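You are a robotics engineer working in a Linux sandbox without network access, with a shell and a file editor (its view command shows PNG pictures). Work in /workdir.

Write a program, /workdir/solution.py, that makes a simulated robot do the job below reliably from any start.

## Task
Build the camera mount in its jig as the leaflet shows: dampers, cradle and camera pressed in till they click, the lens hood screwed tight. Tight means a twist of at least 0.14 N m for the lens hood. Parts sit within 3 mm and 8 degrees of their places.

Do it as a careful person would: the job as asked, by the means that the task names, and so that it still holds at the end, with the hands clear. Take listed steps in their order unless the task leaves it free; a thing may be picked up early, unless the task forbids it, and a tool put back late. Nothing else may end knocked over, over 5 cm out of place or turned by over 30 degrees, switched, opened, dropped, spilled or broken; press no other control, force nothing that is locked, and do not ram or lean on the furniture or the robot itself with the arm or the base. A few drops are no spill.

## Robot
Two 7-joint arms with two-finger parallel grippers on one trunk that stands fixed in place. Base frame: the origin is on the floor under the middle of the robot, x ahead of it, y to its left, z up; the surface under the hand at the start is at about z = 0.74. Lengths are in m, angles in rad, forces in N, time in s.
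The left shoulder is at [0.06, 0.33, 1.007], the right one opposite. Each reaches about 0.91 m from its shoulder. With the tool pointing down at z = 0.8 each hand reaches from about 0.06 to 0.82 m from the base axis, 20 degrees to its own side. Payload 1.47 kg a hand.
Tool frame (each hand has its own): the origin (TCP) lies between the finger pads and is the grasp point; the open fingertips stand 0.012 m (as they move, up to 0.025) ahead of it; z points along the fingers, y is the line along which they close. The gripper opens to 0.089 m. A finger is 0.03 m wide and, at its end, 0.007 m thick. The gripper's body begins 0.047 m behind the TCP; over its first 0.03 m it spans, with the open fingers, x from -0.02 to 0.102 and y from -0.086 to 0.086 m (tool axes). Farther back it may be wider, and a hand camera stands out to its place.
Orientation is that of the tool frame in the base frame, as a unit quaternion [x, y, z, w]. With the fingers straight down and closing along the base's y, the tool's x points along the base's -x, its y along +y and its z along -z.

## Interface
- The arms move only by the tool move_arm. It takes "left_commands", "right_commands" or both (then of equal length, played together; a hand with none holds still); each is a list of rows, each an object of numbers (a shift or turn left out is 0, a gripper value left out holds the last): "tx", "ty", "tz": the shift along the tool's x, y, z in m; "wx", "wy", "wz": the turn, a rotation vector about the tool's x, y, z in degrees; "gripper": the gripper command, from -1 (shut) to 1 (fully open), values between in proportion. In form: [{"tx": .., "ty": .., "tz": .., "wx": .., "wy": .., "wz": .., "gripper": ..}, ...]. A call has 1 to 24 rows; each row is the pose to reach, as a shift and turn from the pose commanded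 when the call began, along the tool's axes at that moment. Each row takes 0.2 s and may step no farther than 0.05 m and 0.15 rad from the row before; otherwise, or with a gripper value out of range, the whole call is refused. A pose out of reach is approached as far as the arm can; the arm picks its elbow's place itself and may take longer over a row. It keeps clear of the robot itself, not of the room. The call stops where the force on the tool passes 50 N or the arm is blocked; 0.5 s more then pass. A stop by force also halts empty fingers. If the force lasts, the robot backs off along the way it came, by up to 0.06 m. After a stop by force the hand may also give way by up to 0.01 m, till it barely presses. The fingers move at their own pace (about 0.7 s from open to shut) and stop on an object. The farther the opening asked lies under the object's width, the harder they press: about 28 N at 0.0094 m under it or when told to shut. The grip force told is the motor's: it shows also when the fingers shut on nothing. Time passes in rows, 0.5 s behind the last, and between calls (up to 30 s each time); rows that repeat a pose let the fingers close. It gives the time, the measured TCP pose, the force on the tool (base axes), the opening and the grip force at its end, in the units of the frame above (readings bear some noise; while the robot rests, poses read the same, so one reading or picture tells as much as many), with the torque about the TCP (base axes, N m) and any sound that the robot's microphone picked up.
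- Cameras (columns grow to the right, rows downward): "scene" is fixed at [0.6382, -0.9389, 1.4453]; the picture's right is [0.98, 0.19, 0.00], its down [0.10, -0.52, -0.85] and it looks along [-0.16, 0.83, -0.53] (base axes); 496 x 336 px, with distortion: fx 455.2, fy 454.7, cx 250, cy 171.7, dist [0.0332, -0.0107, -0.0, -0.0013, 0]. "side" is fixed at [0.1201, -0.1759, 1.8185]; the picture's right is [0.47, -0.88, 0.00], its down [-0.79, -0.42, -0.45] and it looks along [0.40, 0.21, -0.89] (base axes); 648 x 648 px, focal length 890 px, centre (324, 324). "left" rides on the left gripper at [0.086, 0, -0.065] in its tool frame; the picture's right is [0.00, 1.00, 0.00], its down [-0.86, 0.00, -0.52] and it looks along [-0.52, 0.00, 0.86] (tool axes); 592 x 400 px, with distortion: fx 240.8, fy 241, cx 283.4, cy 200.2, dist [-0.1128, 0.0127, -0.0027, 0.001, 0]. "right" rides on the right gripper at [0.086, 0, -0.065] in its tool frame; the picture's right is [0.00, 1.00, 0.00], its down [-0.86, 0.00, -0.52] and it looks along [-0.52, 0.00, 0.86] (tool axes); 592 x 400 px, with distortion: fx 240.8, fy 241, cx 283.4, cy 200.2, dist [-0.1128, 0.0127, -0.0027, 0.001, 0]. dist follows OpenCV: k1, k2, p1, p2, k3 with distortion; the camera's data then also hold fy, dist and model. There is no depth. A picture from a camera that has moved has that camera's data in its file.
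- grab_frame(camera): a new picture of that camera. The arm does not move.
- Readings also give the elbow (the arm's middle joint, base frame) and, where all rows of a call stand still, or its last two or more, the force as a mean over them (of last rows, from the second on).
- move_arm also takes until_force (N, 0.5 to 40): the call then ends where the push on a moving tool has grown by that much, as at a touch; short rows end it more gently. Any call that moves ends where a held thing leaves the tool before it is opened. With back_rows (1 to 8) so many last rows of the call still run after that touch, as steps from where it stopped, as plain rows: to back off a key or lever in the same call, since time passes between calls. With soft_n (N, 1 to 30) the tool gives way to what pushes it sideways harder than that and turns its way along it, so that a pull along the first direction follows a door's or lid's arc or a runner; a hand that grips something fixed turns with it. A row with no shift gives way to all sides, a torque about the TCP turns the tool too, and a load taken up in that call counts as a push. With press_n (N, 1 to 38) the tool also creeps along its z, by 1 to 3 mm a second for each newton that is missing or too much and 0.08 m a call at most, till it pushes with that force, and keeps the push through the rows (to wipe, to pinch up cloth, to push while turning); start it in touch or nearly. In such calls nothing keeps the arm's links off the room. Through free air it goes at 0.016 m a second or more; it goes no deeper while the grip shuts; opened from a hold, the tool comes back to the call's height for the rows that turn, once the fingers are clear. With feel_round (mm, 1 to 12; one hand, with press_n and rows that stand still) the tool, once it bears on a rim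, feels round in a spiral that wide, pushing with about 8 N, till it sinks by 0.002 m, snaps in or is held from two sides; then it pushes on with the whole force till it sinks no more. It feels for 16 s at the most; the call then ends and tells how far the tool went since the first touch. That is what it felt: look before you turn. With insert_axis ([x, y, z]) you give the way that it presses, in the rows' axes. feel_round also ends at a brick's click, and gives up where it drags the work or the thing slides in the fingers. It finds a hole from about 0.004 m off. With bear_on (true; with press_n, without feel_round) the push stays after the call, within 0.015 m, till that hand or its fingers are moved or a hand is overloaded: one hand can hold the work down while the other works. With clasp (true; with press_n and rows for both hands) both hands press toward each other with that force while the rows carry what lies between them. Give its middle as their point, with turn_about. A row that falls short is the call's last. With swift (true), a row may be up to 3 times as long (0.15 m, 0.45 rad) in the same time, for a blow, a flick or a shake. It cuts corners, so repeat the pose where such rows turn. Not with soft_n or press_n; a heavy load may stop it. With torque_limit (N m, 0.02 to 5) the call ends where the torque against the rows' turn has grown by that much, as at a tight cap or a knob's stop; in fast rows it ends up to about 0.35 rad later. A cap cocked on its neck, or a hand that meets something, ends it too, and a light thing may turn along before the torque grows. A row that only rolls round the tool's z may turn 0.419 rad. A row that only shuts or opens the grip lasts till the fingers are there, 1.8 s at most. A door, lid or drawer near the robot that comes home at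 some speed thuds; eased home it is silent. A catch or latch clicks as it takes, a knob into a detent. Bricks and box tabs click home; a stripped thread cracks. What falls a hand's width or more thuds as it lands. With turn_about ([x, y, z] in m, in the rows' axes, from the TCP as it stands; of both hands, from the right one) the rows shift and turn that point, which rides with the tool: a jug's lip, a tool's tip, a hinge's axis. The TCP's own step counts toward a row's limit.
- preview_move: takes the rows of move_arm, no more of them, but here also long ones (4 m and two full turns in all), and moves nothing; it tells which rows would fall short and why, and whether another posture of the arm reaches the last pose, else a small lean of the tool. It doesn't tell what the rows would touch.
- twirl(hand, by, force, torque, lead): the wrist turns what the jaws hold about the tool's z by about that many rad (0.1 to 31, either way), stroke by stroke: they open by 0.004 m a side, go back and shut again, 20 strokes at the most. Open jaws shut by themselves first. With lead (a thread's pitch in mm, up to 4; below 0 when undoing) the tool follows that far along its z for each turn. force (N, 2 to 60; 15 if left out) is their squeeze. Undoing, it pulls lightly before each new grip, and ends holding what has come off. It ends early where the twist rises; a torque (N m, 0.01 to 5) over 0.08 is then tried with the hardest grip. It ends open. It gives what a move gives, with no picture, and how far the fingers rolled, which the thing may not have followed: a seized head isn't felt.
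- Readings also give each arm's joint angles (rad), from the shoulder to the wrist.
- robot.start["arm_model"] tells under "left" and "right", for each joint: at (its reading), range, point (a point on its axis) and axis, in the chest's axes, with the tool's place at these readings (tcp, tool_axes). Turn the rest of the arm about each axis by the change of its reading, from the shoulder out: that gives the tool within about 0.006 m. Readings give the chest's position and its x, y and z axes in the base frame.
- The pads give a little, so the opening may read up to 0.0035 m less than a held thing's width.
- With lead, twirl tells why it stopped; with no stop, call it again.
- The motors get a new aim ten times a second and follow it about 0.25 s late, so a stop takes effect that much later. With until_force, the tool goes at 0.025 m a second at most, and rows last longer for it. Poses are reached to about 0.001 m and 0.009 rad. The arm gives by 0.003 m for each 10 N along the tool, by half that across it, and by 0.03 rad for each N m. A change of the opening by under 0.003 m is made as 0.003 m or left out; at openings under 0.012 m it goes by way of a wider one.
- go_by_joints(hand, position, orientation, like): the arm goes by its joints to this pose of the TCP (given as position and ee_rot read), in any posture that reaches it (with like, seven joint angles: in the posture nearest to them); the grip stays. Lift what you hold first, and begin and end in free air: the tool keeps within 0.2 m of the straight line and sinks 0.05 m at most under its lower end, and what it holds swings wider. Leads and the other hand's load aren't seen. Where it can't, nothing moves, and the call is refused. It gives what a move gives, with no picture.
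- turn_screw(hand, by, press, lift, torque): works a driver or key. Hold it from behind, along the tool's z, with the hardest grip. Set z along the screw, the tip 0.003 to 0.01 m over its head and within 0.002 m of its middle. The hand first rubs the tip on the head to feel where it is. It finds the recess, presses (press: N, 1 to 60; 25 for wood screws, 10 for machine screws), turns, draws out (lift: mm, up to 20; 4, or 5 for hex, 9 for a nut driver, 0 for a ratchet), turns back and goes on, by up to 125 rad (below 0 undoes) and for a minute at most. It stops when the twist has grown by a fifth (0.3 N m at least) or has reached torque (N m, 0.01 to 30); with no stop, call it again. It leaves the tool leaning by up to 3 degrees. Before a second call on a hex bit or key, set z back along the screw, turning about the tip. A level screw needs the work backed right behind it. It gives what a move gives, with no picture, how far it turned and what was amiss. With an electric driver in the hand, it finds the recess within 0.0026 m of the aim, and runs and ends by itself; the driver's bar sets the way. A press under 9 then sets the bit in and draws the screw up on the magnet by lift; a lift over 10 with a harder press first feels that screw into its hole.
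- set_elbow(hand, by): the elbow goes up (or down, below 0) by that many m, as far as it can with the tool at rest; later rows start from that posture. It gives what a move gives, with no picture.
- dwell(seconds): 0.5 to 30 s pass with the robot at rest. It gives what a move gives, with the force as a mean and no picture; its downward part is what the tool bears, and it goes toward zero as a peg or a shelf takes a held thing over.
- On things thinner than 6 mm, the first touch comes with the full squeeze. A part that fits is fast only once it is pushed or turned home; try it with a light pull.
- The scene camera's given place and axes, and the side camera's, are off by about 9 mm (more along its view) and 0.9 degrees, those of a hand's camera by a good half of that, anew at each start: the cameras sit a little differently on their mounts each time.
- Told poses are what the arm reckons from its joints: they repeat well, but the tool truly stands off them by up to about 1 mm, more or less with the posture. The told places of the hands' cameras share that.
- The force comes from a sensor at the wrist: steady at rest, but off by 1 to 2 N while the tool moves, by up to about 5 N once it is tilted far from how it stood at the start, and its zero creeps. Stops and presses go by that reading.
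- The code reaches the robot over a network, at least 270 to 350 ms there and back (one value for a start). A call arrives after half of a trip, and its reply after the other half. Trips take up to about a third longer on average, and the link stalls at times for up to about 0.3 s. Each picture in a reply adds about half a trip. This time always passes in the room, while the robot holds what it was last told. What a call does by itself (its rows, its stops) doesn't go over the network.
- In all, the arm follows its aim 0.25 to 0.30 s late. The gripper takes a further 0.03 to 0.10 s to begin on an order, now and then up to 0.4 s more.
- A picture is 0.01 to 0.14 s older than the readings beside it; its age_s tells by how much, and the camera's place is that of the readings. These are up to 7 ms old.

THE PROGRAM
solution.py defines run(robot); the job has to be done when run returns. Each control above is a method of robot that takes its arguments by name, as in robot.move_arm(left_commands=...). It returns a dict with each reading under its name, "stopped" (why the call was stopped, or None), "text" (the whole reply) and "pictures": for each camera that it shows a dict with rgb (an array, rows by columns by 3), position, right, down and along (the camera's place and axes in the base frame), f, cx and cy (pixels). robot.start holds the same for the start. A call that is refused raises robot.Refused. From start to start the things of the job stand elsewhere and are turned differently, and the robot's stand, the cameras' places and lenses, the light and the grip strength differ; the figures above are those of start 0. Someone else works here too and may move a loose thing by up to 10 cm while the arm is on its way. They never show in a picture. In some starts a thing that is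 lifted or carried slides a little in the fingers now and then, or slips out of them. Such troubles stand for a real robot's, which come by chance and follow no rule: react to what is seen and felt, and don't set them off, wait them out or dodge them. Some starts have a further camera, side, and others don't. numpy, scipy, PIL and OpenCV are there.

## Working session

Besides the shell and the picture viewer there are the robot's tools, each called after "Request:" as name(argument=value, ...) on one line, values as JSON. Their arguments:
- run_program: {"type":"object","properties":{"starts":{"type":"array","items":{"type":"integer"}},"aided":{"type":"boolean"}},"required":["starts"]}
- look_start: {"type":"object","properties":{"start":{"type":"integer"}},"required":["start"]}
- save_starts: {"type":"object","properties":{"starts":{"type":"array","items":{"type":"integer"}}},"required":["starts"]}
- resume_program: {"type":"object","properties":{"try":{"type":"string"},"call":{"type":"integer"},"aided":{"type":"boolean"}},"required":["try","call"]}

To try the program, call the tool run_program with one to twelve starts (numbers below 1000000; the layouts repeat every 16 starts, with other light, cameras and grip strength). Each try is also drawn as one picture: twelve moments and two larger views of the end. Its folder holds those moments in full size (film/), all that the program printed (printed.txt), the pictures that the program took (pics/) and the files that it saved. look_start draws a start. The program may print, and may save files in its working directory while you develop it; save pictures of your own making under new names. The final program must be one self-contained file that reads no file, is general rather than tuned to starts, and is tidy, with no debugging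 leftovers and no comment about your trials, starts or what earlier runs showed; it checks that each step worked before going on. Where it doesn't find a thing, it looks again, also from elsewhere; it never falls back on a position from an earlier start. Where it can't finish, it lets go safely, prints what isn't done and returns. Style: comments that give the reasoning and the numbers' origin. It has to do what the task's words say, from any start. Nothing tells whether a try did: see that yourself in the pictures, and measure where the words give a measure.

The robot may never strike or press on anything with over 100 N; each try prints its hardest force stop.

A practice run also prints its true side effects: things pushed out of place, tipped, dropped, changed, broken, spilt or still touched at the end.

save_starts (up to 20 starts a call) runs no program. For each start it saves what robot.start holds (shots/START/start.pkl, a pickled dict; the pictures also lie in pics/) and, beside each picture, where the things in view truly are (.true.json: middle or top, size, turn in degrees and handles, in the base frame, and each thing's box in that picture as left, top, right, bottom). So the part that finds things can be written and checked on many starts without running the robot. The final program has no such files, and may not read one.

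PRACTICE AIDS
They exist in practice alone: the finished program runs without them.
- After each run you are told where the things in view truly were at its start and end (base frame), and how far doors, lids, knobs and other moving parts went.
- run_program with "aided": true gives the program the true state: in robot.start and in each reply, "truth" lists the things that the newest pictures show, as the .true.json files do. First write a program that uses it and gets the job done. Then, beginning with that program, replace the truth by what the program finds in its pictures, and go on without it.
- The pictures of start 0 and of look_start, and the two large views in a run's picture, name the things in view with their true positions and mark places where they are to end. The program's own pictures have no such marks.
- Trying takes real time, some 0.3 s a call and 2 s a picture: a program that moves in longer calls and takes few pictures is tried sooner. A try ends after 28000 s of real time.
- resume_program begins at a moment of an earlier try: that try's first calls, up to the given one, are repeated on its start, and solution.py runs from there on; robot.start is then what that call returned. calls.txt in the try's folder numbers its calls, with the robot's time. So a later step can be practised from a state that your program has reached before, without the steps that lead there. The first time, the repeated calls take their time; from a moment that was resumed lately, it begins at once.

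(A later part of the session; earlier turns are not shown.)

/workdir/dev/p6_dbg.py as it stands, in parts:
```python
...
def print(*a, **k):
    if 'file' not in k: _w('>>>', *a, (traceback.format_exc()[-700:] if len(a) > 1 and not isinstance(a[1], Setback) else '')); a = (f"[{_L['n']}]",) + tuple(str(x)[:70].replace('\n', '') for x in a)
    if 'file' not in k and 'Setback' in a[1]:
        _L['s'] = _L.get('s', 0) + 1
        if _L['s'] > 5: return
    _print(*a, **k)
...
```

Request:
run_program(starts=[6000,6001,6002,6003,6004,6005,6006,6007,6008,6009,6010,6011], aided=false)

```text
start 6000: the program ran to its end; ended at 670 s after 331 calls; force stops 0; side effects: none; picture: runs/046_start6000/film.png
truly, at the start (base frame, m): rubber damper middle [0.655, 0.236, 0.76], turned 63.0 degrees; rubber damper middle [0.431, 0.067, 0.76], turned 152.0 degrees; rubber damper middle [0.742, 0.134, 0.76], turned 13.0 degrees; rubber damper middle [0.529, 0.206, 0.76], turned 10.0 degrees; camera cradle middle [0.561, -0.197, 0.747], turned -65.0 degrees; mapping camera middle [0.672, -0.07, 0.766], turned 32.0 degrees; lens hood middle [0.463, 0.139, 0.749], turned -135.0 degrees; cradle rest middle [0.55, -0.1, 0.747], turned -90.0 degrees; damper holder middle [0.565, 0.295, 0.747], turned -90.0 degrees; hanger plate middle [0.58, 0.09, 0.764], turned -90.0 degrees
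truly, at the end (base frame, m): rubber damper middle [0.56, 0.047, 0.778], turned 46.0 degrees; rubber damper middle [0.562, 0.133, 0.778], turned -178.0 degrees; rubber damper middle [0.598, 0.047, 0.778], turned 156.0 degrees; rubber damper middle [0.6, 0.133, 0.778], turned 10.0 degrees; camera cradle middle [0.58, 0.09, 0.792], turned 89.0 degrees; mapping camera middle [0.58, 0.09, 0.814], turned 90.0 degrees; lens hood middle [0.58, 0.09, 0.844], turned -103.0 degrees
The camera mount is built.

start 6001: the program ran to its end; ended at 657 s after 330 calls; force stops 0; side effects: none; picture: runs/046_start6001/film.png
truly, at the start (base frame, m): rubber damper middle [0.668, 0.106, 0.76], turned 142.0 degrees; rubber damper middle [0.706, 0.193, 0.76], turned 47.0 degrees; rubber damper middle [0.367, 0.21, 0.76], turned -130.0 degrees; rubber damper middle [0.469, 0.148, 0.76], turned 90.0 degrees; camera cradle middle [0.411, -0.064, 0.747], turned 31.0 degrees; mapping camera middle [0.635, -0.043, 0.766], turned 118.0 degrees; lens hood middle [0.442, 0.082, 0.749], turned -61.0 degrees; cradle rest middle [0.55, -0.1, 0.747], turned -90.0 degrees; hanger plate middle [0.58, 0.09, 0.764], turned -90.0 degrees; damper holder middle [0.565, 0.295, 0.747], turned -90.0 degrees
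truly, at the end (base frame, m): rubber damper middle [0.56, 0.047, 0.778], turned 137.0 degrees; rubber damper middle [0.562, 0.133, 0.778], turned 107.0 degrees; rubber damper middle [0.598, 0.047, 0.778], turned -103.0 degrees; rubber damper middle [0.6, 0.133, 0.778], turned 98.0 degrees; camera cradle middle [0.58, 0.09, 0.792], turned 89.0 degrees; mapping camera middle [0.58, 0.09, 0.814], turned 89.0 degrees; lens hood middle [0.58, 0.09, 0.844], turned -57.0 degrees
The camera mount is built.

start 6002: the program ran to its end; ended at 692 s after 349 calls; force stops 0; side effects: none; picture: runs/046_start6002/film.png
truly, at the start (base frame, m): rubber damper middle [0.716, 0.241, 0.76], turned 75.0 degrees; rubber damper middle [0.724, 0.305, 0.76], turned 10.0 degrees; rubber damper middle [0.457, 0.084, 0.76], turned -9.0 degrees; rubber damper middle [0.703, -0.071, 0.76], turned -146.0 degrees; camera cradle middle [0.617, -0.188, 0.76], turned -148.0 degrees; mapping camera middle [0.843, -0.16, 0.766], turned -70.0 degrees; lens hood middle [0.528, -0.048, 0.749], turned 111.0 degrees; cradle rest middle [0.6, -0.15, 0.747], turned -90.0 degrees; hanger plate middle [0.63, 0.04, 0.764], turned -90.0 degrees; damper holder middle [0.615, 0.245, 0.747], turned -90.0 degrees
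truly, at the end (base frame, m): rubber damper middle [0.612, 0.083, 0.778], turned 92.0 degrees; rubber damper middle [0.65, 0.083, 0.778], turned -42.0 degrees; rubber damper middle [0.648, -0.003, 0.778], turned -11.0 degrees; rubber damper middle [0.61, -0.003, 0.778], turned -176.0 degrees; camera cradle middle [0.63, 0.04, 0.792], turned -91.0 degrees; mapping camera middle [0.63, 0.04, 0.814], turned -90.0 degrees; lens hood middle [0.63, 0.04, 0.844], turned 114.0 degrees
The camera mount is built.

start 6003: the program ran to its end; ended at 739 s after 386 calls; force stops 0; side effects: none; picture: runs/046_start6003/film.png
truly, at the start (base frame, m): rubber damper middle [0.667, 0.042, 0.76], turned -12.0 degrees; rubber damper middle [0.701, -0.109, 0.76], turned 90.0 degrees; rubber damper middle [0.558, 0.197, 0.76], turned 61.0 degrees; rubber damper middle [0.467, -0.04, 0.76], turned -52.0 degrees; camera cradle middle [0.543, -0.256, 0.76], turned -158.0 degrees; mapping camera middle [0.695, -0.175, 0.766], turned 28.0 degrees; lens hood middle [0.676, -0.269, 0.749], turned 30.0 degrees; cradle rest middle [0.565, -0.287, 0.747], turned -85.0 degrees; damper holder middle [0.565, 0.095, 0.747], turned -90.0 degrees; hanger plate middle [0.58, -0.11, 0.764], turned -90.0 degrees
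truly, at the end (base frame, m): rubber damper middle [0.6, -0.067, 0.778], turned 0.0 degrees; rubber damper middle [0.598, -0.153, 0.778], turned 42.0 degrees; rubber damper middle [0.56, -0.153, 0.778], turned 47.0 degrees; rubber damper middle [0.562, -0.067, 0.778], turned -65.0 degrees; camera cradle middle [0.58, -0.11, 0.792], turned -91.0 degrees; mapping camera middle [0.58, -0.11, 0.814], turned 89.0 degrees; lens hood middle [0.58, -0.11, 0.844], turned 21.0 degrees
Setback: the right arm was stopped (stopped in row 10 (right hand): the held thing left the tool; the commanded pose is now the measured one)
The camera mount is built.

start 6004: the program ran to its end; ended at 694 s after 335 calls; force stops 0; side effects: none; picture: runs/046_start6004/film.png
truly, at the start (base frame, m): rubber damper middle [0.743, 0.3, 0.76], turned 115.0 degrees; rubber damper middle [0.44, 0.162, 0.76], turned 83.0 degrees; rubber damper middle [0.759, 0.397, 0.76], turned -15.0 degrees; rubber damper middle [0.524, 0.126, 0.76], turned -16.0 degrees; camera cradle middle [0.655, -0.262, 0.747], turned 99.0 degrees; mapping camera middle [0.801, -0.187, 0.766], turned 159.0 degrees; lens hood middle [0.728, 0.083, 0.749], turned 7.0 degrees; cradle rest middle [0.6, -0.1, 0.747], turned -90.0 degrees; hanger plate middle [0.63, 0.09, 0.764], turned -90.0 degrees; damper holder middle [0.615, 0.295, 0.747], turned -90.0 degrees
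truly, at the end (base frame, m): rubber damper middle [0.612, 0.133, 0.778], turned 112.0 degrees; rubber damper middle [0.65, 0.133, 0.778], turned 85.0 degrees; rubber damper middle [0.648, 0.047, 0.778], turned -20.0 degrees; rubber damper middle [0.61, 0.047, 0.778], turned -28.0 degrees; camera cradle middle [0.63, 0.09, 0.792], turned -91.0 degrees; mapping camera middle [0.63, 0.09, 0.814], turned -90.0 degrees; lens hood middle [0.63, 0.09, 0.844], turned -30.0 degrees
The camera mount is built.

start 6005: the program ran to its end; ended at 802 s after 395 calls; force stops 0; side effects: none; picture: runs/046_start6005/film.png
truly, at the start (base frame, m): rubber damper middle [0.734, -0.183, 0.76], turned 153.0 degrees; rubber damper middle [0.657, -0.18, 0.76], turned -96.0 degrees; rubber damper middle [0.707, 0.2, 0.76], turned 80.0 degrees; rubber damper middle [0.55, -0.184, 0.76], turned 9.0 degrees; camera cradle middle [0.497, 0.006, 0.747], turned 25.0 degrees; mapping camera middle [0.685, -0.252, 0.766], turned -40.0 degrees; lens hood middle [0.771, -0.003, 0.749], turned -31.0 degrees; damper holder middle [0.615, 0.145, 0.747], turned -90.0 degrees; cradle rest middle [0.6, -0.25, 0.747], turned -90.0 degrees; hanger plate middle [0.63, -0.06, 0.764], turned -90.0 degrees
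truly, at the end (base frame, m): rubber damper middle [0.61, -0.103, 0.778], turned 136.0 degrees; rubber damper middle [0.612, -0.017, 0.778], turned -80.0 degrees; rubber damper middle [0.65, -0.017, 0.778], turned 97.0 degrees; rubber damper middle [0.648, -0.103, 0.778], turned 9.0 degrees; camera cradle middle [0.63, -0.06, 0.792], turned 89.0 degrees; mapping camera middle [0.63, -0.06, 0.814], turned 89.0 degrees; lens hood middle [0.63, -0.06, 0.844], turned 52.0 degrees
Setback: the lens hood is not where it was
Setback: no loose lens hood was where it had been seen
The camera mount is built.

start 6006: the program ran to its end; ended at 697 s after 360 calls; force stops 0; side effects: none; picture: runs/046_start6006/film.png
truly, at the start (base frame, m): rubber damper middle [0.653, 0.114, 0.76], turned -87.0 degrees; rubber damper middle [0.49, 0.067, 0.76], turned 98.0 degrees; rubber damper middle [0.468, -0.002, 0.76], turned -107.0 degrees; rubber damper middle [0.697, 0.168, 0.76], turned -37.0 degrees; camera cradle middle [0.523, -0.215, 0.76], turned -119.0 degrees; mapping camera middle [0.699, -0.093, 0.766], turned -78.0 degrees; lens hood middle [0.659, 0.245, 0.749], turned -28.0 degrees; damper holder middle [0.565, 0.195, 0.747], turned -90.0 degrees; hanger plate middle [0.58, -0.01, 0.764], turned -90.0 degrees; cradle rest middle [0.55, -0.2, 0.747], turned -90.0 degrees
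truly, at the end (base frame, m): rubber damper middle [0.562, 0.033, 0.778], turned -93.0 degrees; rubber damper middle [0.6, 0.033, 0.778], turned 108.0 degrees; rubber damper middle [0.56, -0.053, 0.778], turned -115.0 degrees; rubber damper middle [0.598, -0.053, 0.778], turned -5.0 degrees; camera cradle middle [0.58, -0.01, 0.792], turned -91.0 degrees; mapping camera middle [0.58, -0.01, 0.814], turned -91.0 degrees; lens hood middle [0.58, -0.01, 0.844], turned -53.0 degrees
The camera mount is built.

start 6007: the program ran to its end; ended at 685 s after 346 calls; force stops 0; side effects: none; picture: runs/046_start6007/film.png
truly, at the start (base frame, m): rubber damper middle [0.55, 0.105, 0.76], turned 72.0 degrees; rubber damper middle [0.508, 0.15, 0.76], turned 32.0 degrees; rubber damper middle [0.729, -0.101, 0.76], turned -68.0 degrees; rubber damper middle [0.56, 0.15, 0.76], turned -98.0 degrees; camera cradle middle [0.581, -0.157, 0.756], turned -36.0 degrees; mapping camera middle [0.777, -0.197, 0.766], turned -82.0 degrees; lens hood middle [0.675, 0.374, 0.749], turned -59.0 degrees; cradle rest middle [0.633, -0.195, 0.747], turned -106.0 degrees; hanger plate middle [0.68, 0.04, 0.764], turned -90.0 degrees; damper holder middle [0.665, 0.245, 0.747], turned -90.0 degrees
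truly, at the end (base frame, m): rubber damper middle [0.66, -0.003, 0.778], turned 71.0 degrees; rubber damper middle [0.7, 0.083, 0.778], turned 32.0 degrees; rubber damper middle [0.698, -0.003, 0.778], turned -85.0 degrees; rubber damper middle [0.662, 0.083, 0.778], turned -97.0 degrees; camera cradle middle [0.68, 0.04, 0.792], turned -91.0 degrees; mapping camera middle [0.68, 0.04, 0.814], turned -91.0 degrees; lens hood middle [0.68, 0.04, 0.844], turned -84.0 degrees
The camera mount is built.

start 6008: the program ran to its end; ended at 664 s after 325 calls; force stops 0; side effects: none; picture: runs/046_start6008/film.png
truly, at the start (base frame, m): rubber damper middle [0.736, -0.131, 0.76], turned 73.0 degrees; rubber damper middle [0.73, -0.195, 0.76], turned -127.0 degrees; rubber damper middle [0.725, -0.085, 0.76], turned 39.0 degrees; rubber damper middle [0.749, -0.026, 0.76], turned 48.0 degrees; camera cradle middle [0.45, -0.124, 0.747], turned -151.0 degrees; mapping camera middle [0.702, -0.36, 0.766], turned 149.0 degrees; lens hood middle [0.494, 0.102, 0.749], turned -147.0 degrees; cradle rest middle [0.6, -0.3, 0.747], turned -90.0 degrees; hanger plate middle [0.63, -0.11, 0.764], turned -90.0 degrees; damper holder middle [0.615, 0.095, 0.747], turned -90.0 degrees
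truly, at the end (base frame, m): rubber damper middle [0.648, -0.153, 0.778], turned 20.0 degrees; rubber damper middle [0.612, -0.067, 0.778], turned -157.0 degrees; rubber damper middle [0.61, -0.153, 0.778], turned -2.0 degrees; rubber damper middle [0.65, -0.067, 0.778], turned 9.0 degrees; camera cradle middle [0.63, -0.11, 0.792], turned -91.0 degrees; mapping camera middle [0.63, -0.11, 0.814], turned -91.0 degrees; lens hood middle [0.63, -0.11, 0.844], turned -179.0 degrees
The camera mount is built.

start 6009: the program ran to its end; ended at 703 s after 346 calls; force stops 0; side effects: none; picture: runs/046_start6009/film.png
truly, at the start (base frame, m): rubber damper middle [0.604, -0.071, 0.76], turned -150.0 degrees; rubber damper middle [0.471, 0.097, 0.76], turned -6.0 degrees; rubber damper middle [0.686, 0.087, 0.76], turned -129.0 degrees; rubber damper middle [0.672, 0.13, 0.76], turned 136.0 degrees; camera cradle middle [0.443, -0.103, 0.747], turned 88.0 degrees; mapping camera middle [0.645, -0.247, 0.766], turned 151.0 degrees; lens hood middle [0.664, -0.098, 0.749], turned -68.0 degrees; damper holder middle [0.565, 0.245, 0.747], turned -90.0 degrees; hanger plate middle [0.58, 0.04, 0.764], turned -90.0 degrees; cradle rest middle [0.55, -0.15, 0.747], turned -90.0 degrees
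truly, at the end (base frame, m): rubber damper middle [0.598, -0.003, 0.778], turned -136.0 degrees; rubber damper middle [0.6, 0.083, 0.778], turned 3.0 degrees; rubber damper middle [0.562, 0.083, 0.778], turned -119.0 degrees; rubber damper middle [0.56, -0.003, 0.778], turned 157.0 degrees; camera cradle middle [0.58, 0.04, 0.792], turned 89.0 degrees; mapping camera middle [0.58, 0.04, 0.814], turned -91.0 degrees; lens hood middle [0.58, 0.04, 0.844], turned -65.0 degrees
The camera mount is built.

start 6010: the program ran to its end; ended at 694 s after 345 calls; force stops 0; side effects: none; picture: runs/046_start6010/film.png
truly, at the start (base frame, m): rubber damper middle [0.44, 0.231, 0.76], turned -40.0 degrees; rubber damper middle [0.471, 0.074, 0.76], turned -103.0 degrees; rubber damper middle [0.437, 0.008, 0.76], turned 154.0 degrees; rubber damper middle [0.483, -0.08, 0.76], turned -59.0 degrees; camera cradle middle [0.553, -0.224, 0.757], turned -142.0 degrees; mapping camera middle [0.674, -0.311, 0.766], turned 149.0 degrees; lens hood middle [0.696, 0.147, 0.749], turned -144.0 degrees; cradle rest middle [0.566, -0.166, 0.747], turned -115.0 degrees; hanger plate middle [0.58, -0.01, 0.764], turned -90.0 degrees; damper holder middle [0.565, 0.195, 0.747], turned -90.0 degrees
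truly, at the end (base frame, m): rubber damper middle [0.6, 0.033, 0.778], turned -45.0 degrees; rubber damper middle [0.598, -0.053, 0.778], turned -104.0 degrees; rubber damper middle [0.562, 0.033, 0.778], turned 158.0 degrees; rubber damper middle [0.56, -0.053, 0.778], turned -90.0 degrees; camera cradle middle [0.58, -0.01, 0.792], turned -91.0 degrees; mapping camera middle [0.58, -0.01, 0.814], turned -91.0 degrees; lens hood middle [0.58, -0.01, 0.844], turned -128.0 degrees
The camera mount is built.

start 6011: the program ran to its end; ended at 718 s after 348 calls; force stops 0; side effects: none; picture: runs/046_start6011/film.png
truly, at the start (base frame, m): rubber damper middle [0.389, 0.09, 0.76], turned 135.0 degrees; rubber damper middle [0.692, 0.105, 0.76], turned -175.0 degrees; rubber damper middle [0.492, -0.065, 0.749], turned 79.0 degrees; rubber damper middle [0.744, -0.143, 0.76], turned -12.0 degrees; camera cradle middle [0.393, -0.169, 0.747], turned -82.0 degrees; mapping camera middle [0.693, -0.025, 0.766], turned 176.0 degrees; lens hood middle [0.408, -0.038, 0.749], turned -47.0 degrees; damper holder middle [0.565, 0.145, 0.747], turned -90.0 degrees; hanger plate middle [0.58, -0.06, 0.764], turned -90.0 degrees; cradle rest middle [0.55, -0.25, 0.747], turned -90.0 degrees
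truly, at the end (base frame, m): rubber damper middle [0.562, -0.017, 0.778], turned 170.0 degrees; rubber damper middle [0.56, -0.103, 0.778], turned 166.0 degrees; rubber damper middle [0.6, -0.017, 0.778], turned -77.0 degrees; rubber damper middle [0.598, -0.103, 0.778], turned -64.0 degrees; camera cradle middle [0.58, -0.06, 0.792], turned -91.0 degrees; mapping camera middle [0.58, -0.06, 0.814], turned -91.0 degrees; lens hood middle [0.58, -0.06, 0.844], turned -56.0 degrees
The camera mount is built.
```

View /workdir/runs/046_start6003/film.png

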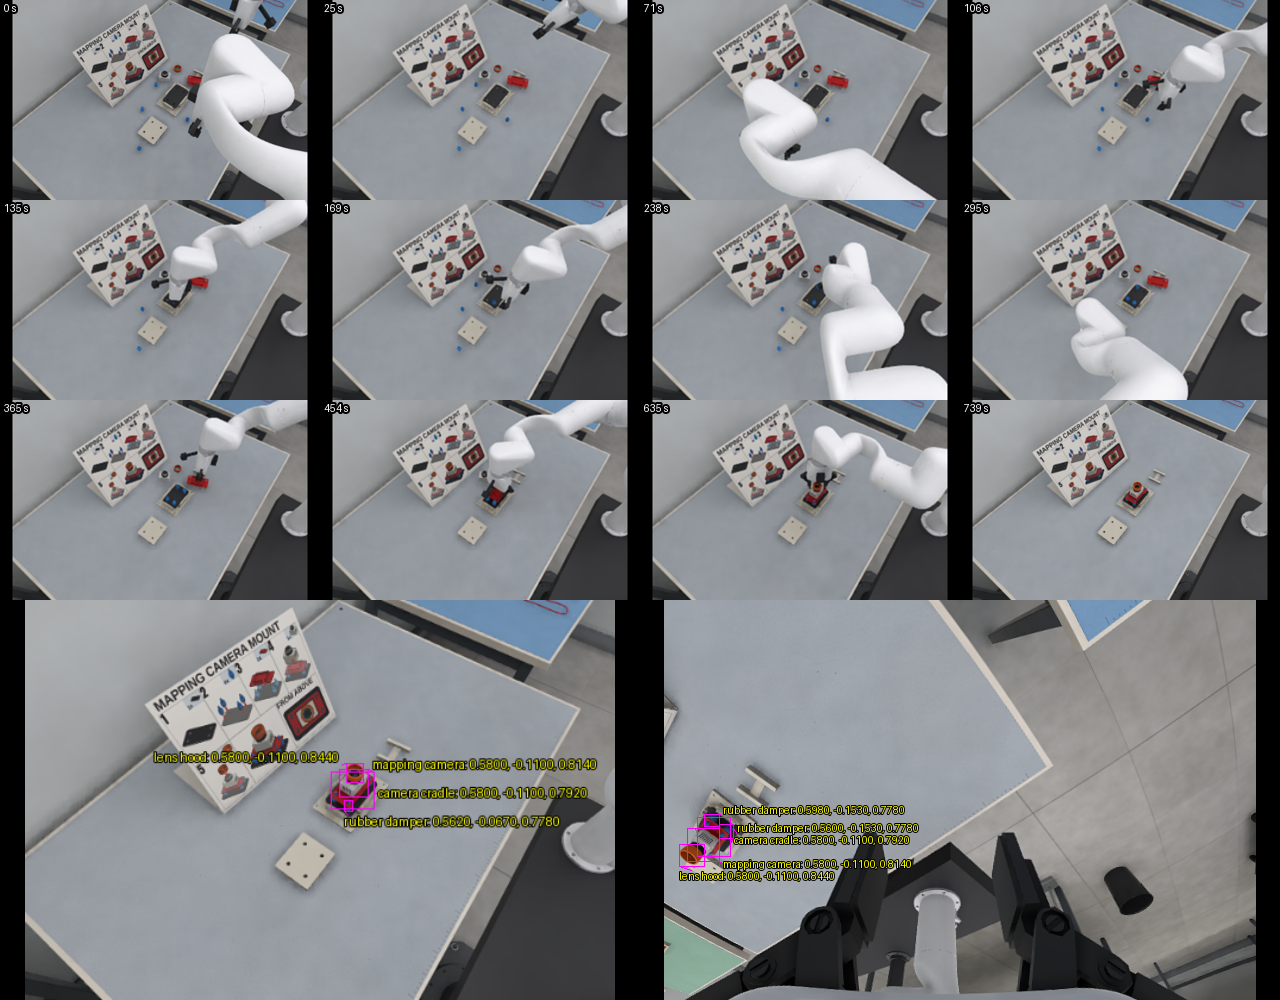

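```bash
cd /workdir; tail -22 runs/046_start6003/calls.txt | cut -c1-200; md5sum solution.py final_046.py
```

```text
365 639.7 s move_arm
366 648.2 s twirl
367 653.0 s move_arm
368 661.5 s twirl
369 666.4 s move_arm
370 674.8 s twirl
371 679.7 s move_arm
372 688.1 s twirl
373 693.0 s move_arm
374 701.4 s twirl
375 706.3 s move_arm
376 719.5 s twirl
377 721.5 s move_arm
378 723.0 s move_arm
379 724.4 s move_arm
380 725.8 s move_arm
381 727.2 s move_arm
382 728.5 s move_arm
383 729.8 s move_arm
384 734.5 s move_arm
385 735.8 s set_elbow
386 738.9 s go_by_joints
67667c495d3278631e2af34a77d01e96  solution.py
67667c495d3278631e2af34a77d01e96  final_046.py
```

```bash
cd /workdir && ls runs | grep -c "start70[0-9][0-9]$"; python3 -c "print([s%16 for s in range(7004,7016)])"
```

```text
0
[12, 13, 14, 15, 0, 1, 2, 3, 4, 5, 6, 7]
```

Request:
run_program(starts=[7004,7005,7006,7007,7008,7009,7010,7011,7012,7013,7014,7015], aided=false)

```text
start 7004: the program ran to its end; ended at 855 s after 414 calls; force stops 0; side effects: none; picture: runs/047_start7004/film.png
truly, at the start (base frame, m): rubber damper middle [0.666, 0.096, 0.749], turned -119.0 degrees; rubber damper middle [0.491, 0.304, 0.76], turned 43.0 degrees; rubber damper middle [0.441, -0.038, 0.76], turned 40.0 degrees; rubber damper middle [0.723, 0.01, 0.76], turned 128.0 degrees; camera cradle middle [0.687, -0.24, 0.747], turned -3.0 degrees; mapping camera middle [0.675, -0.386, 0.766], turned 16.0 degrees; lens hood middle [0.485, 0.032, 0.749], turned -63.0 degrees; damper holder middle [0.601, 0.133, 0.747], turned -118.0 degrees; cradle rest middle [0.55, -0.25, 0.747], turned -90.0 degrees; hanger plate middle [0.58, -0.06, 0.764], turned -90.0 degrees
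truly, at the end (base frame, m): rubber damper middle [0.56, -0.103, 0.778], turned 6.0 degrees; rubber damper middle [0.598, -0.103, 0.778], turned 29.0 degrees; rubber damper middle [0.6, -0.017, 0.778], turned 33.0 degrees; rubber damper middle [0.562, -0.017, 0.778], turned 142.0 degrees; camera cradle middle [0.58, -0.06, 0.792], turned 89.0 degrees; mapping camera middle [0.58, -0.06, 0.814], turned 89.0 degrees; lens hood middle [0.58, -0.06, 0.844], turned -74.0 degrees
The camera mount is built.

start 7005: the program ran to its end; ended at 584 s after 324 calls; force stops 0; side effects: none; picture: runs/047_start7005/film.png
truly, at the start (base frame, m): rubber damper middle [0.69, 0.198, 0.76], turned -4.0 degrees; rubber damper middle [0.737, 0.011, 0.76], turned 64.0 degrees; rubber damper middle [0.674, 0.358, 0.76], turned -33.0 degrees; rubber damper middle [0.756, 0.139, 0.76], turned -135.0 degrees; camera cradle middle [0.496, 0.088, 0.747], turned -172.0 degrees; mapping camera middle [0.752, -0.061, 0.766], turned -106.0 degrees; lens hood middle [0.519, -0.031, 0.749], turned -127.0 degrees; damper holder middle [0.615, 0.245, 0.747], turned -90.0 degrees
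truly, at the end (base frame, m): rubber damper middle [0.611, -0.003, 0.778], turned -5.0 degrees; rubber damper middle [0.649, 0.083, 0.778], turned 58.0 degrees; rubber damper middle [0.611, 0.083, 0.778], turned -53.0 degrees; rubber damper middle [0.649, -0.003, 0.778], turned -152.0 degrees; camera cradle middle [0.627, 0.056, 0.796], turned 101.0 degrees; mapping camera middle [0.752, -0.061, 0.766], turned -106.0 degrees; lens hood middle [0.519, -0.031, 0.749], turned -127.0 degrees
Setback: the left arm was stopped (stopped in row 14 (left hand): the held thing left the tool; the commanded pose is now the measured one)
Setback: no hand can get at the cradle
Setback: no hand can get at the cradle
Setback: no hand can get at the cradle
Setback: no hand can get at the cradle
Setback: no hand can get at the cradle
Setback: no hand can get at the cradle
Setback: no hand can get at the cradle
Setback: no hand can get at the cradle
Setback: no hand can get at the cradle
Setback: no hand can get at the cradle
Setback: no hand can get at the cradle
Setback: no hand can get at the cradle
Setback: no hand can get at the cradle
Setback: no hand can get at the cradle
Setback: no hand can get at the cradle
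Setback: no hand can get at the cradle
Setback: no hand can get at the cradle
Setback: no hand can get at the cradle
Setback: no hand can get at the cradle
Setback: no hand can get at the cradle
Setback: no hand can get at the cradle
Not done: 1 x cradle not fitted; 1 x camera not fitted; 1 x lens hood not fitted; the lens hood is not tight

start 7006: the program ran to its end; ended at 825 s after 398 calls; force stops 0; side effects: none; picture: runs/047_start7006/film.png
truly, at the start (base frame, m): rubber damper middle [0.687, 0.363, 0.76], turned -121.0 degrees; rubber damper middle [0.511, 0.282, 0.76], turned 165.0 degrees; rubber damper middle [0.404, 0.205, 0.749], turned 179.0 degrees; rubber damper middle [0.567, 0.315, 0.76], turned -29.0 degrees; camera cradle middle [0.685, -0.226, 0.747], turned 3.0 degrees; mapping camera middle [0.688, 0.123, 0.766], turned -113.0 degrees; lens hood middle [0.631, -0.089, 0.749], turned -7.0 degrees; cradle rest middle [0.55, -0.15, 0.747], turned -90.0 degrees; damper holder middle [0.43, 0.127, 0.747], turned -87.0 degrees; hanger plate middle [0.58, 0.04, 0.764], turned -90.0 degrees
truly, at the end (base frame, m): rubber damper middle [0.6, 0.083, 0.778], turned -145.0 degrees; rubber damper middle [0.562, 0.083, 0.778], turned 133.0 degrees; rubber damper middle [0.56, -0.003, 0.778], turned 115.0 degrees; rubber damper middle [0.598, -0.003, 0.778], turned -51.0 degrees; camera cradle middle [0.58, 0.04, 0.792], turned 89.0 degrees; mapping camera middle [0.58, 0.04, 0.814], turned 89.0 degrees; lens hood middle [0.58, 0.04, 0.844], turned -49.0 degrees
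Setback: the damper is not where it was
The camera mount is built.

start 7007: the program ran to its end; ended at 983 s after 482 calls; force stops 0; side effects: none; picture: runs/047_start7007/film.png
truly, at the start (base frame, m): rubber damper middle [0.446, 0.12, 0.76], turned -3.0 degrees; rubber damper middle [0.653, 0.33, 0.76], turned 67.0 degrees; rubber damper middle [0.616, 0.156, 0.76], turned 136.0 degrees; rubber damper middle [0.454, 0.057, 0.76], turned 124.0 degrees; camera cradle middle [0.491, -0.225, 0.747], turned 77.0 degrees; mapping camera middle [0.733, 0.018, 0.766], turned 35.0 degrees; lens hood middle [0.724, 0.212, 0.749], turned 87.0 degrees; cradle rest middle [0.6, -0.15, 0.747], turned -90.0 degrees; damper holder middle [0.615, 0.245, 0.747], turned -90.0 degrees; hanger plate middle [0.63, 0.04, 0.764], turned -90.0 degrees
truly, at the end (base frame, m): rubber damper middle [0.648, -0.003, 0.778], turned 18.0 degrees; rubber damper middle [0.612, 0.083, 0.778], turned 38.0 degrees; rubber damper middle [0.61, -0.003, 0.778], turned 106.0 degrees; rubber damper middle [0.65, 0.083, 0.778], turned 135.0 degrees; camera cradle middle [0.63, 0.04, 0.792], turned 89.0 degrees; mapping camera middle [0.63, 0.04, 0.814], turned 89.0 degrees; lens hood middle [0.63, 0.04, 0.844], turned 123.0 degrees
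Setback: the left arm was stopped (stopped in row 4 (left hand): the held thing left the tool; the commanded pose is now the measured one)
Setback: the fingers met something on the way to the cradle
Setback: the right arm was stopped (stopped in row 6 (right hand): the held thing left the tool; the commanded pose is now the measured one)
The camera mount is built.

start 7008: the program ran to its end; ended at 761 s after 382 calls; force stops 0; side effects: none; picture: runs/047_start7008/film.png
truly, at the start (base frame, m): rubber damper middle [0.655, 0.236, 0.76], turned 63.0 degrees; rubber damper middle [0.431, 0.067, 0.76], turned 152.0 degrees; rubber damper middle [0.742, 0.134, 0.76], turned 13.0 degrees; rubber damper middle [0.529, 0.206, 0.76], turned 10.0 degrees; camera cradle middle [0.561, -0.197, 0.747], turned -65.0 degrees; mapping camera middle [0.672, -0.07, 0.766], turned 32.0 degrees; lens hood middle [0.463, 0.139, 0.749], turned -135.0 degrees; damper holder middle [0.565, 0.295, 0.747], turned -90.0 degrees; hanger plate middle [0.58, 0.09, 0.764], turned -90.0 degrees; cradle rest middle [0.55, -0.1, 0.747], turned -90.0 degrees
truly, at the end (base frame, m): rubber damper middle [0.6, 0.133, 0.778], turned 52.0 degrees; rubber damper middle [0.562, 0.133, 0.778], turned 170.0 degrees; rubber damper middle [0.598, 0.047, 0.778], turned 123.0 degrees; rubber damper middle [0.56, 0.047, 0.778], turned -14.0 degrees; camera cradle middle [0.58, 0.09, 0.792], turned 89.0 degrees; mapping camera middle [0.58, 0.09, 0.814], turned 89.0 degrees; lens hood middle [0.58, 0.09, 0.844], turned -103.0 degrees
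Setback: the right arm was stopped (stopped in row 11 (right hand): the held thing left the tool; the commanded pose is now the measured one)
The camera mount is built.

start 7009: the program ran to its end; ended at 645 s after 324 calls; force stops 0; side effects: none; picture: runs/047_start7009/film.png
truly, at the start (base frame, m): rubber damper middle [0.668, 0.106, 0.76], turned 142.0 degrees; rubber damper middle [0.706, 0.193, 0.76], turned 47.0 degrees; rubber damper middle [0.367, 0.21, 0.76], turned -130.0 degrees; rubber damper middle [0.469, 0.148, 0.76], turned 90.0 degrees; camera cradle middle [0.411, -0.064, 0.747], turned 31.0 degrees; mapping camera middle [0.635, -0.043, 0.766], turned 118.0 degrees; lens hood middle [0.442, 0.082, 0.749], turned -61.0 degrees; cradle rest middle [0.55, -0.1, 0.747], turned -90.0 degrees; damper holder middle [0.565, 0.295, 0.747], turned -90.0 degrees; hanger plate middle [0.58, 0.09, 0.764], turned -90.0 degrees
truly, at the end (base frame, m): rubber damper middle [0.56, 0.047, 0.778], turned 125.0 degrees; rubber damper middle [0.598, 0.047, 0.778], turned 92.0 degrees; rubber damper middle [0.562, 0.133, 0.778], turned -109.0 degrees; rubber damper middle [0.6, 0.133, 0.778], turned 95.0 degrees; camera cradle middle [0.58, 0.09, 0.792], turned 89.0 degrees; mapping camera middle [0.58, 0.09, 0.814], turned 89.0 degrees; lens hood middle [0.58, 0.09, 0.844], turned -69.0 degrees
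The camera mount is built.

start 7010: the program ran to its end; ended at 696 s after 342 calls; force stops 0; side effects: none; picture: runs/047_start7010/film.png
truly, at the start (base frame, m): rubber damper middle [0.716, 0.241, 0.76], turned 75.0 degrees; rubber damper middle [0.724, 0.305, 0.76], turned 10.0 degrees; rubber damper middle [0.457, 0.084, 0.76], turned -9.0 degrees; rubber damper middle [0.703, -0.071, 0.76], turned -146.0 degrees; camera cradle middle [0.617, -0.188, 0.76], turned -148.0 degrees; mapping camera middle [0.843, -0.16, 0.766], turned -70.0 degrees; lens hood middle [0.528, -0.048, 0.749], turned 111.0 degrees; damper holder middle [0.615, 0.245, 0.747], turned -90.0 degrees; cradle rest middle [0.6, -0.15, 0.747], turned -90.0 degrees; hanger plate middle [0.63, 0.04, 0.764], turned -90.0 degrees; mount leaflet middle [0.886, 0.121, 0.873], turned -93.0 degrees
truly, at the end (base frame, m): rubber damper middle [0.65, 0.083, 0.778], turned 124.0 degrees; rubber damper middle [0.648, -0.003, 0.778], turned 39.0 degrees; rubber damper middle [0.612, 0.083, 0.778], turned -12.0 degrees; rubber damper middle [0.61, -0.003, 0.778], turned -161.0 degrees; camera cradle middle [0.63, 0.04, 0.792], turned -91.0 degrees; mapping camera middle [0.63, 0.04, 0.814], turned -91.0 degrees; lens hood middle [0.63, 0.04, 0.844], turned 115.0 degrees
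The camera mount is built.

start 7011: the program ran to its end; ended at 697 s after 355 calls; force stops 0; side effects: none; picture: runs/047_start7011/film.png
truly, at the start (base frame, m): rubber damper middle [0.667, 0.042, 0.76], turned -12.0 degrees; rubber damper middle [0.701, -0.109, 0.76], turned 90.0 degrees; rubber damper middle [0.558, 0.197, 0.76], turned 61.0 degrees; rubber damper middle [0.467, -0.04, 0.76], turned -52.0 degrees; camera cradle middle [0.543, -0.256, 0.76], turned -158.0 degrees; mapping camera middle [0.695, -0.175, 0.766], turned 28.0 degrees; lens hood middle [0.676, -0.269, 0.749], turned 30.0 degrees; cradle rest middle [0.565, -0.287, 0.747], turned -85.0 degrees; damper holder middle [0.565, 0.095, 0.747], turned -90.0 degrees; hanger plate middle [0.58, -0.11, 0.764], turned -90.0 degrees
truly, at the end (base frame, m): rubber damper middle [0.6, -0.067, 0.778], turned -1.0 degrees; rubber damper middle [0.598, -0.153, 0.778], turned 54.0 degrees; rubber damper middle [0.56, -0.153, 0.778], turned 49.0 degrees; rubber damper middle [0.562, -0.067, 0.778], turned -55.0 degrees; camera cradle middle [0.58, -0.11, 0.792], turned -91.0 degrees; mapping camera middle [0.58, -0.11, 0.814], turned 89.0 degrees; lens hood middle [0.58, -0.11, 0.844], turned -9.0 degrees
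Setback: the lens hood is not where it was
The camera mount is built.

start 7012: the program ran to its end; ended at 772 s after 373 calls; force stops 0; side effects: none; picture: runs/047_start7012/film.png
truly, at the start (base frame, m): rubber damper middle [0.743, 0.3, 0.76], turned 115.0 degrees; rubber damper middle [0.44, 0.162, 0.76], turned 83.0 degrees; rubber damper middle [0.759, 0.397, 0.76], turned -15.0 degrees; rubber damper middle [0.524, 0.126, 0.76], turned -16.0 degrees; camera cradle middle [0.655, -0.262, 0.747], turned 99.0 degrees; mapping camera middle [0.801, -0.187, 0.766], turned 159.0 degrees; lens hood middle [0.728, 0.083, 0.749], turned 7.0 degrees; cradle rest middle [0.6, -0.1, 0.747], turned -90.0 degrees; damper holder middle [0.615, 0.295, 0.747], turned -90.0 degrees; hanger plate middle [0.63, 0.09, 0.764], turned -90.0 degrees
truly, at the end (base frame, m): rubber damper middle [0.612, 0.133, 0.778], turned 123.0 degrees; rubber damper middle [0.65, 0.133, 0.778], turned 88.0 degrees; rubber damper middle [0.648, 0.047, 0.778], turned -35.0 degrees; rubber damper middle [0.61, 0.047, 0.778], turned -21.0 degrees; camera cradle middle [0.63, 0.09, 0.792], turned -91.0 degrees; mapping camera middle [0.63, 0.09, 0.814], turned -91.0 degrees; lens hood middle [0.63, 0.09, 0.844], turned -41.0 degrees
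Setback: the left arm was stopped (stopped in row 1 (left hand): the held thing left the tool; the commanded pose is now the measured one)
The camera mount is built.

start 7013: the program ran to its end; ended at 716 s after 343 calls; force stops 0; side effects: none; picture: runs/047_start7013/film.png
truly, at the start (base frame, m): rubber damper middle [0.734, -0.183, 0.76], turned 153.0 degrees; rubber damper middle [0.657, -0.18, 0.76], turned -96.0 degrees; rubber damper middle [0.707, 0.2, 0.76], turned 80.0 degrees; rubber damper middle [0.55, -0.184, 0.76], turned 9.0 degrees; camera cradle middle [0.497, 0.006, 0.747], turned 25.0 degrees; mapping camera middle [0.685, -0.252, 0.766], turned -40.0 degrees; lens hood middle [0.771, -0.003, 0.749], turned -31.0 degrees; damper holder middle [0.615, 0.145, 0.747], turned -90.0 degrees
truly, at the end (base frame, m): rubber damper middle [0.61, -0.103, 0.778], turned 149.0 degrees; rubber damper middle [0.612, -0.017, 0.778], turned -83.0 degrees; rubber damper middle [0.65, -0.017, 0.778], turned 90.0 degrees; rubber damper middle [0.648, -0.103, 0.778], turned 13.0 degrees; camera cradle middle [0.63, -0.06, 0.792], turned 89.0 degrees; mapping camera middle [0.63, -0.06, 0.814], turned 90.0 degrees; lens hood middle [0.63, -0.06, 0.844], turned -66.0 degrees
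The camera mount is built.

start 7014: the program ran to its end; ended at 795 s after 484 calls; force stops 0; side effects: none; picture: runs/047_start7014/film.png
truly, at the start (base frame, m): rubber damper middle [0.653, 0.114, 0.76], turned -87.0 degrees; rubber damper middle [0.49, 0.066, 0.76], turned 98.0 degrees; rubber damper middle [0.468, -0.002, 0.76], turned -107.0 degrees; rubber damper middle [0.697, 0.168, 0.76], turned -37.0 degrees; camera cradle middle [0.523, -0.215, 0.76], turned -119.0 degrees; mapping camera middle [0.699, -0.093, 0.766], turned -78.0 degrees; lens hood middle [0.659, 0.245, 0.749], turned -28.0 degrees; damper holder middle [0.565, 0.195, 0.747], turned -90.0 degrees; cradle rest middle [0.55, -0.2, 0.747], turned -90.0 degrees; hanger plate middle [0.58, -0.01, 0.764], turned -90.0 degrees
truly, at the end (base frame, m): rubber damper middle [0.561, 0.032, 0.778], turned -103.0 degrees; rubber damper middle [0.599, 0.032, 0.778], turned 120.0 degrees; rubber damper middle [0.561, -0.054, 0.778], turned -111.0 degrees; rubber damper middle [0.599, -0.054, 0.778], turned 0.0 degrees; camera cradle middle [0.58, -0.011, 0.792], turned -90.0 degrees; mapping camera middle [0.58, -0.011, 0.814], turned -90.0 degrees; lens hood middle [0.773, 0.201, 0.761], turned 68.0 degrees
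Setback: the cradle has slipped
Setback: the left arm was stopped (stopped in row 9 (left hand): the held thing left the tool; the commanded pose is now the measured one)
Setback: no hand can get at the lens hood
Setback: no hand can get at the lens hood
Setback: no hand can get at the lens hood
Setback: no hand can get at the lens hood
Setback: no hand can get at the lens hood
Setback: no hand can get at the lens hood
Setback: no hand can get at the lens hood
Setback: no hand can get at the lens hood
Setback: no hand can get at the lens hood
Setback: no hand can get at the lens hood
Setback: no hand can get at the lens hood
Setback: no hand can get at the lens hood
Setback: no hand can get at the lens hood
Setback: no hand can get at the lens hood
Setback: no hand can get at the lens hood
Setback: no hand can get at the lens hood
Setback: no hand can get at the lens hood
Setback: no hand can get at the lens hood
Setback: no hand can get at the lens hood
Setback: no hand can get at the lens hood
Setback: no hand can get at the lens hood
Setback: no hand can get at the lens hood
Setback: no hand can get at the lens hood
Setback: no hand can get at the lens hood
Not done: 1 x lens hood not fitted; the lens hood is not tight

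start 7015: the program ran to its end; ended at 710 s after 363 calls; force stops 0; side effects: none; picture: runs/047_start7015/film.png
truly, at the start (base frame, m): rubber damper middle [0.55, 0.105, 0.76], turned 72.0 degrees; rubber damper middle [0.508, 0.15, 0.76], turned 32.0 degrees; rubber damper middle [0.729, -0.101, 0.76], turned -68.0 degrees; rubber damper middle [0.56, 0.15, 0.76], turned -98.0 degrees; camera cradle middle [0.581, -0.157, 0.756], turned -36.0 degrees; mapping camera middle [0.777, -0.197, 0.766], turned -82.0 degrees; lens hood middle [0.675, 0.374, 0.749], turned -59.0 degrees; damper holder middle [0.665, 0.245, 0.747], turned -90.0 degrees
truly, at the end (base frame, m): rubber damper middle [0.662, 0.083, 0.778], turned 74.0 degrees; rubber damper middle [0.698, -0.003, 0.778], turned 58.0 degrees; rubber damper middle [0.66, -0.003, 0.778], turned -50.0 degrees; rubber damper middle [0.7, 0.083, 0.778], turned -95.0 degrees; camera cradle middle [0.68, 0.04, 0.792], turned -91.0 degrees; mapping camera middle [0.68, 0.04, 0.814], turned -91.0 degrees; lens hood middle [0.68, 0.04, 0.844], turned -81.0 degrees
The camera mount is built.
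```

```bash
cd /workdir; ls runs/047_start7005/pics | tail -6; ls runs/047_start7014/pics | tail -6; ls runs/047_start7005/film; python3 - <<'E'
import cv2,glob,numpy as np
ims=[]
for s in (7005,7014):
    f=sorted(glob.glob(f'runs/047_start{s}/pics/*.png'),key=lambda p:int(p.split('/')[-1].split('_')[0]))
    ims.append(np.hstack([cv2.imread(p) for p in f[-2:]]))
cv2.imwrite('tmp/f47.png',np.vstack(ims))
E
grep -n "" runs/047_start7005/calls.txt | sed -n '205,235p' | cut -c1-60 | tr '\n' ';'
```

```text
359_left.json
359_left.png
362_left.json
362_left.png
364_left.json
364_left.png
527_left.json
527_left.png
530_left.json
530_left.png
532_left.json
532_left.png
00_0s.png
01_26s.png
02_56s.png
03_86s.png
04_116s.png
05_147s.png
06_194s.png
07_243s.png
08_304s.png
09_383s.png
10_475s.png
11_584s.png
205:205 361.8 s move_arm;206:206 362.1 s grab_frame;207:207 365.3 s go_by_joints;208:208 368.9 s move_arm;209:209 369.3 s grab_frame;210:210 371.4 s move_arm;211:211 371.8 s grab_frame;212:212 374.4 s move_arm;213:213 374.7 s grab_frame;214:214 376.8 s move_arm;215:215 377.2 s grab_frame;216:216 382.6 s go_by_joints;217:217 388.4 s move_arm;218:218 388.8 s grab_frame;219:219 390.9 s move_arm;220:220 391.2 s grab_frame;221:221 394.0 s dwell;222:222 396.8 s move_arm;223:223 397.2 s grab_frame;224:224 400.2 s move_arm;225:225 400.5 s grab_frame;226:226 403.2 s dwell;227:227 406.7 s move_arm;228:228 407.1 s grab_frame;229:229 409.2 s move_arm;230:230 409.6 s grab_frame;231:231 412.5 s dwell;232:232 417.5 s move_arm;233:233 417.8 s grab_frame;234:234 420.8 s move_arm;235:235 421.1 s grab_frame;
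```

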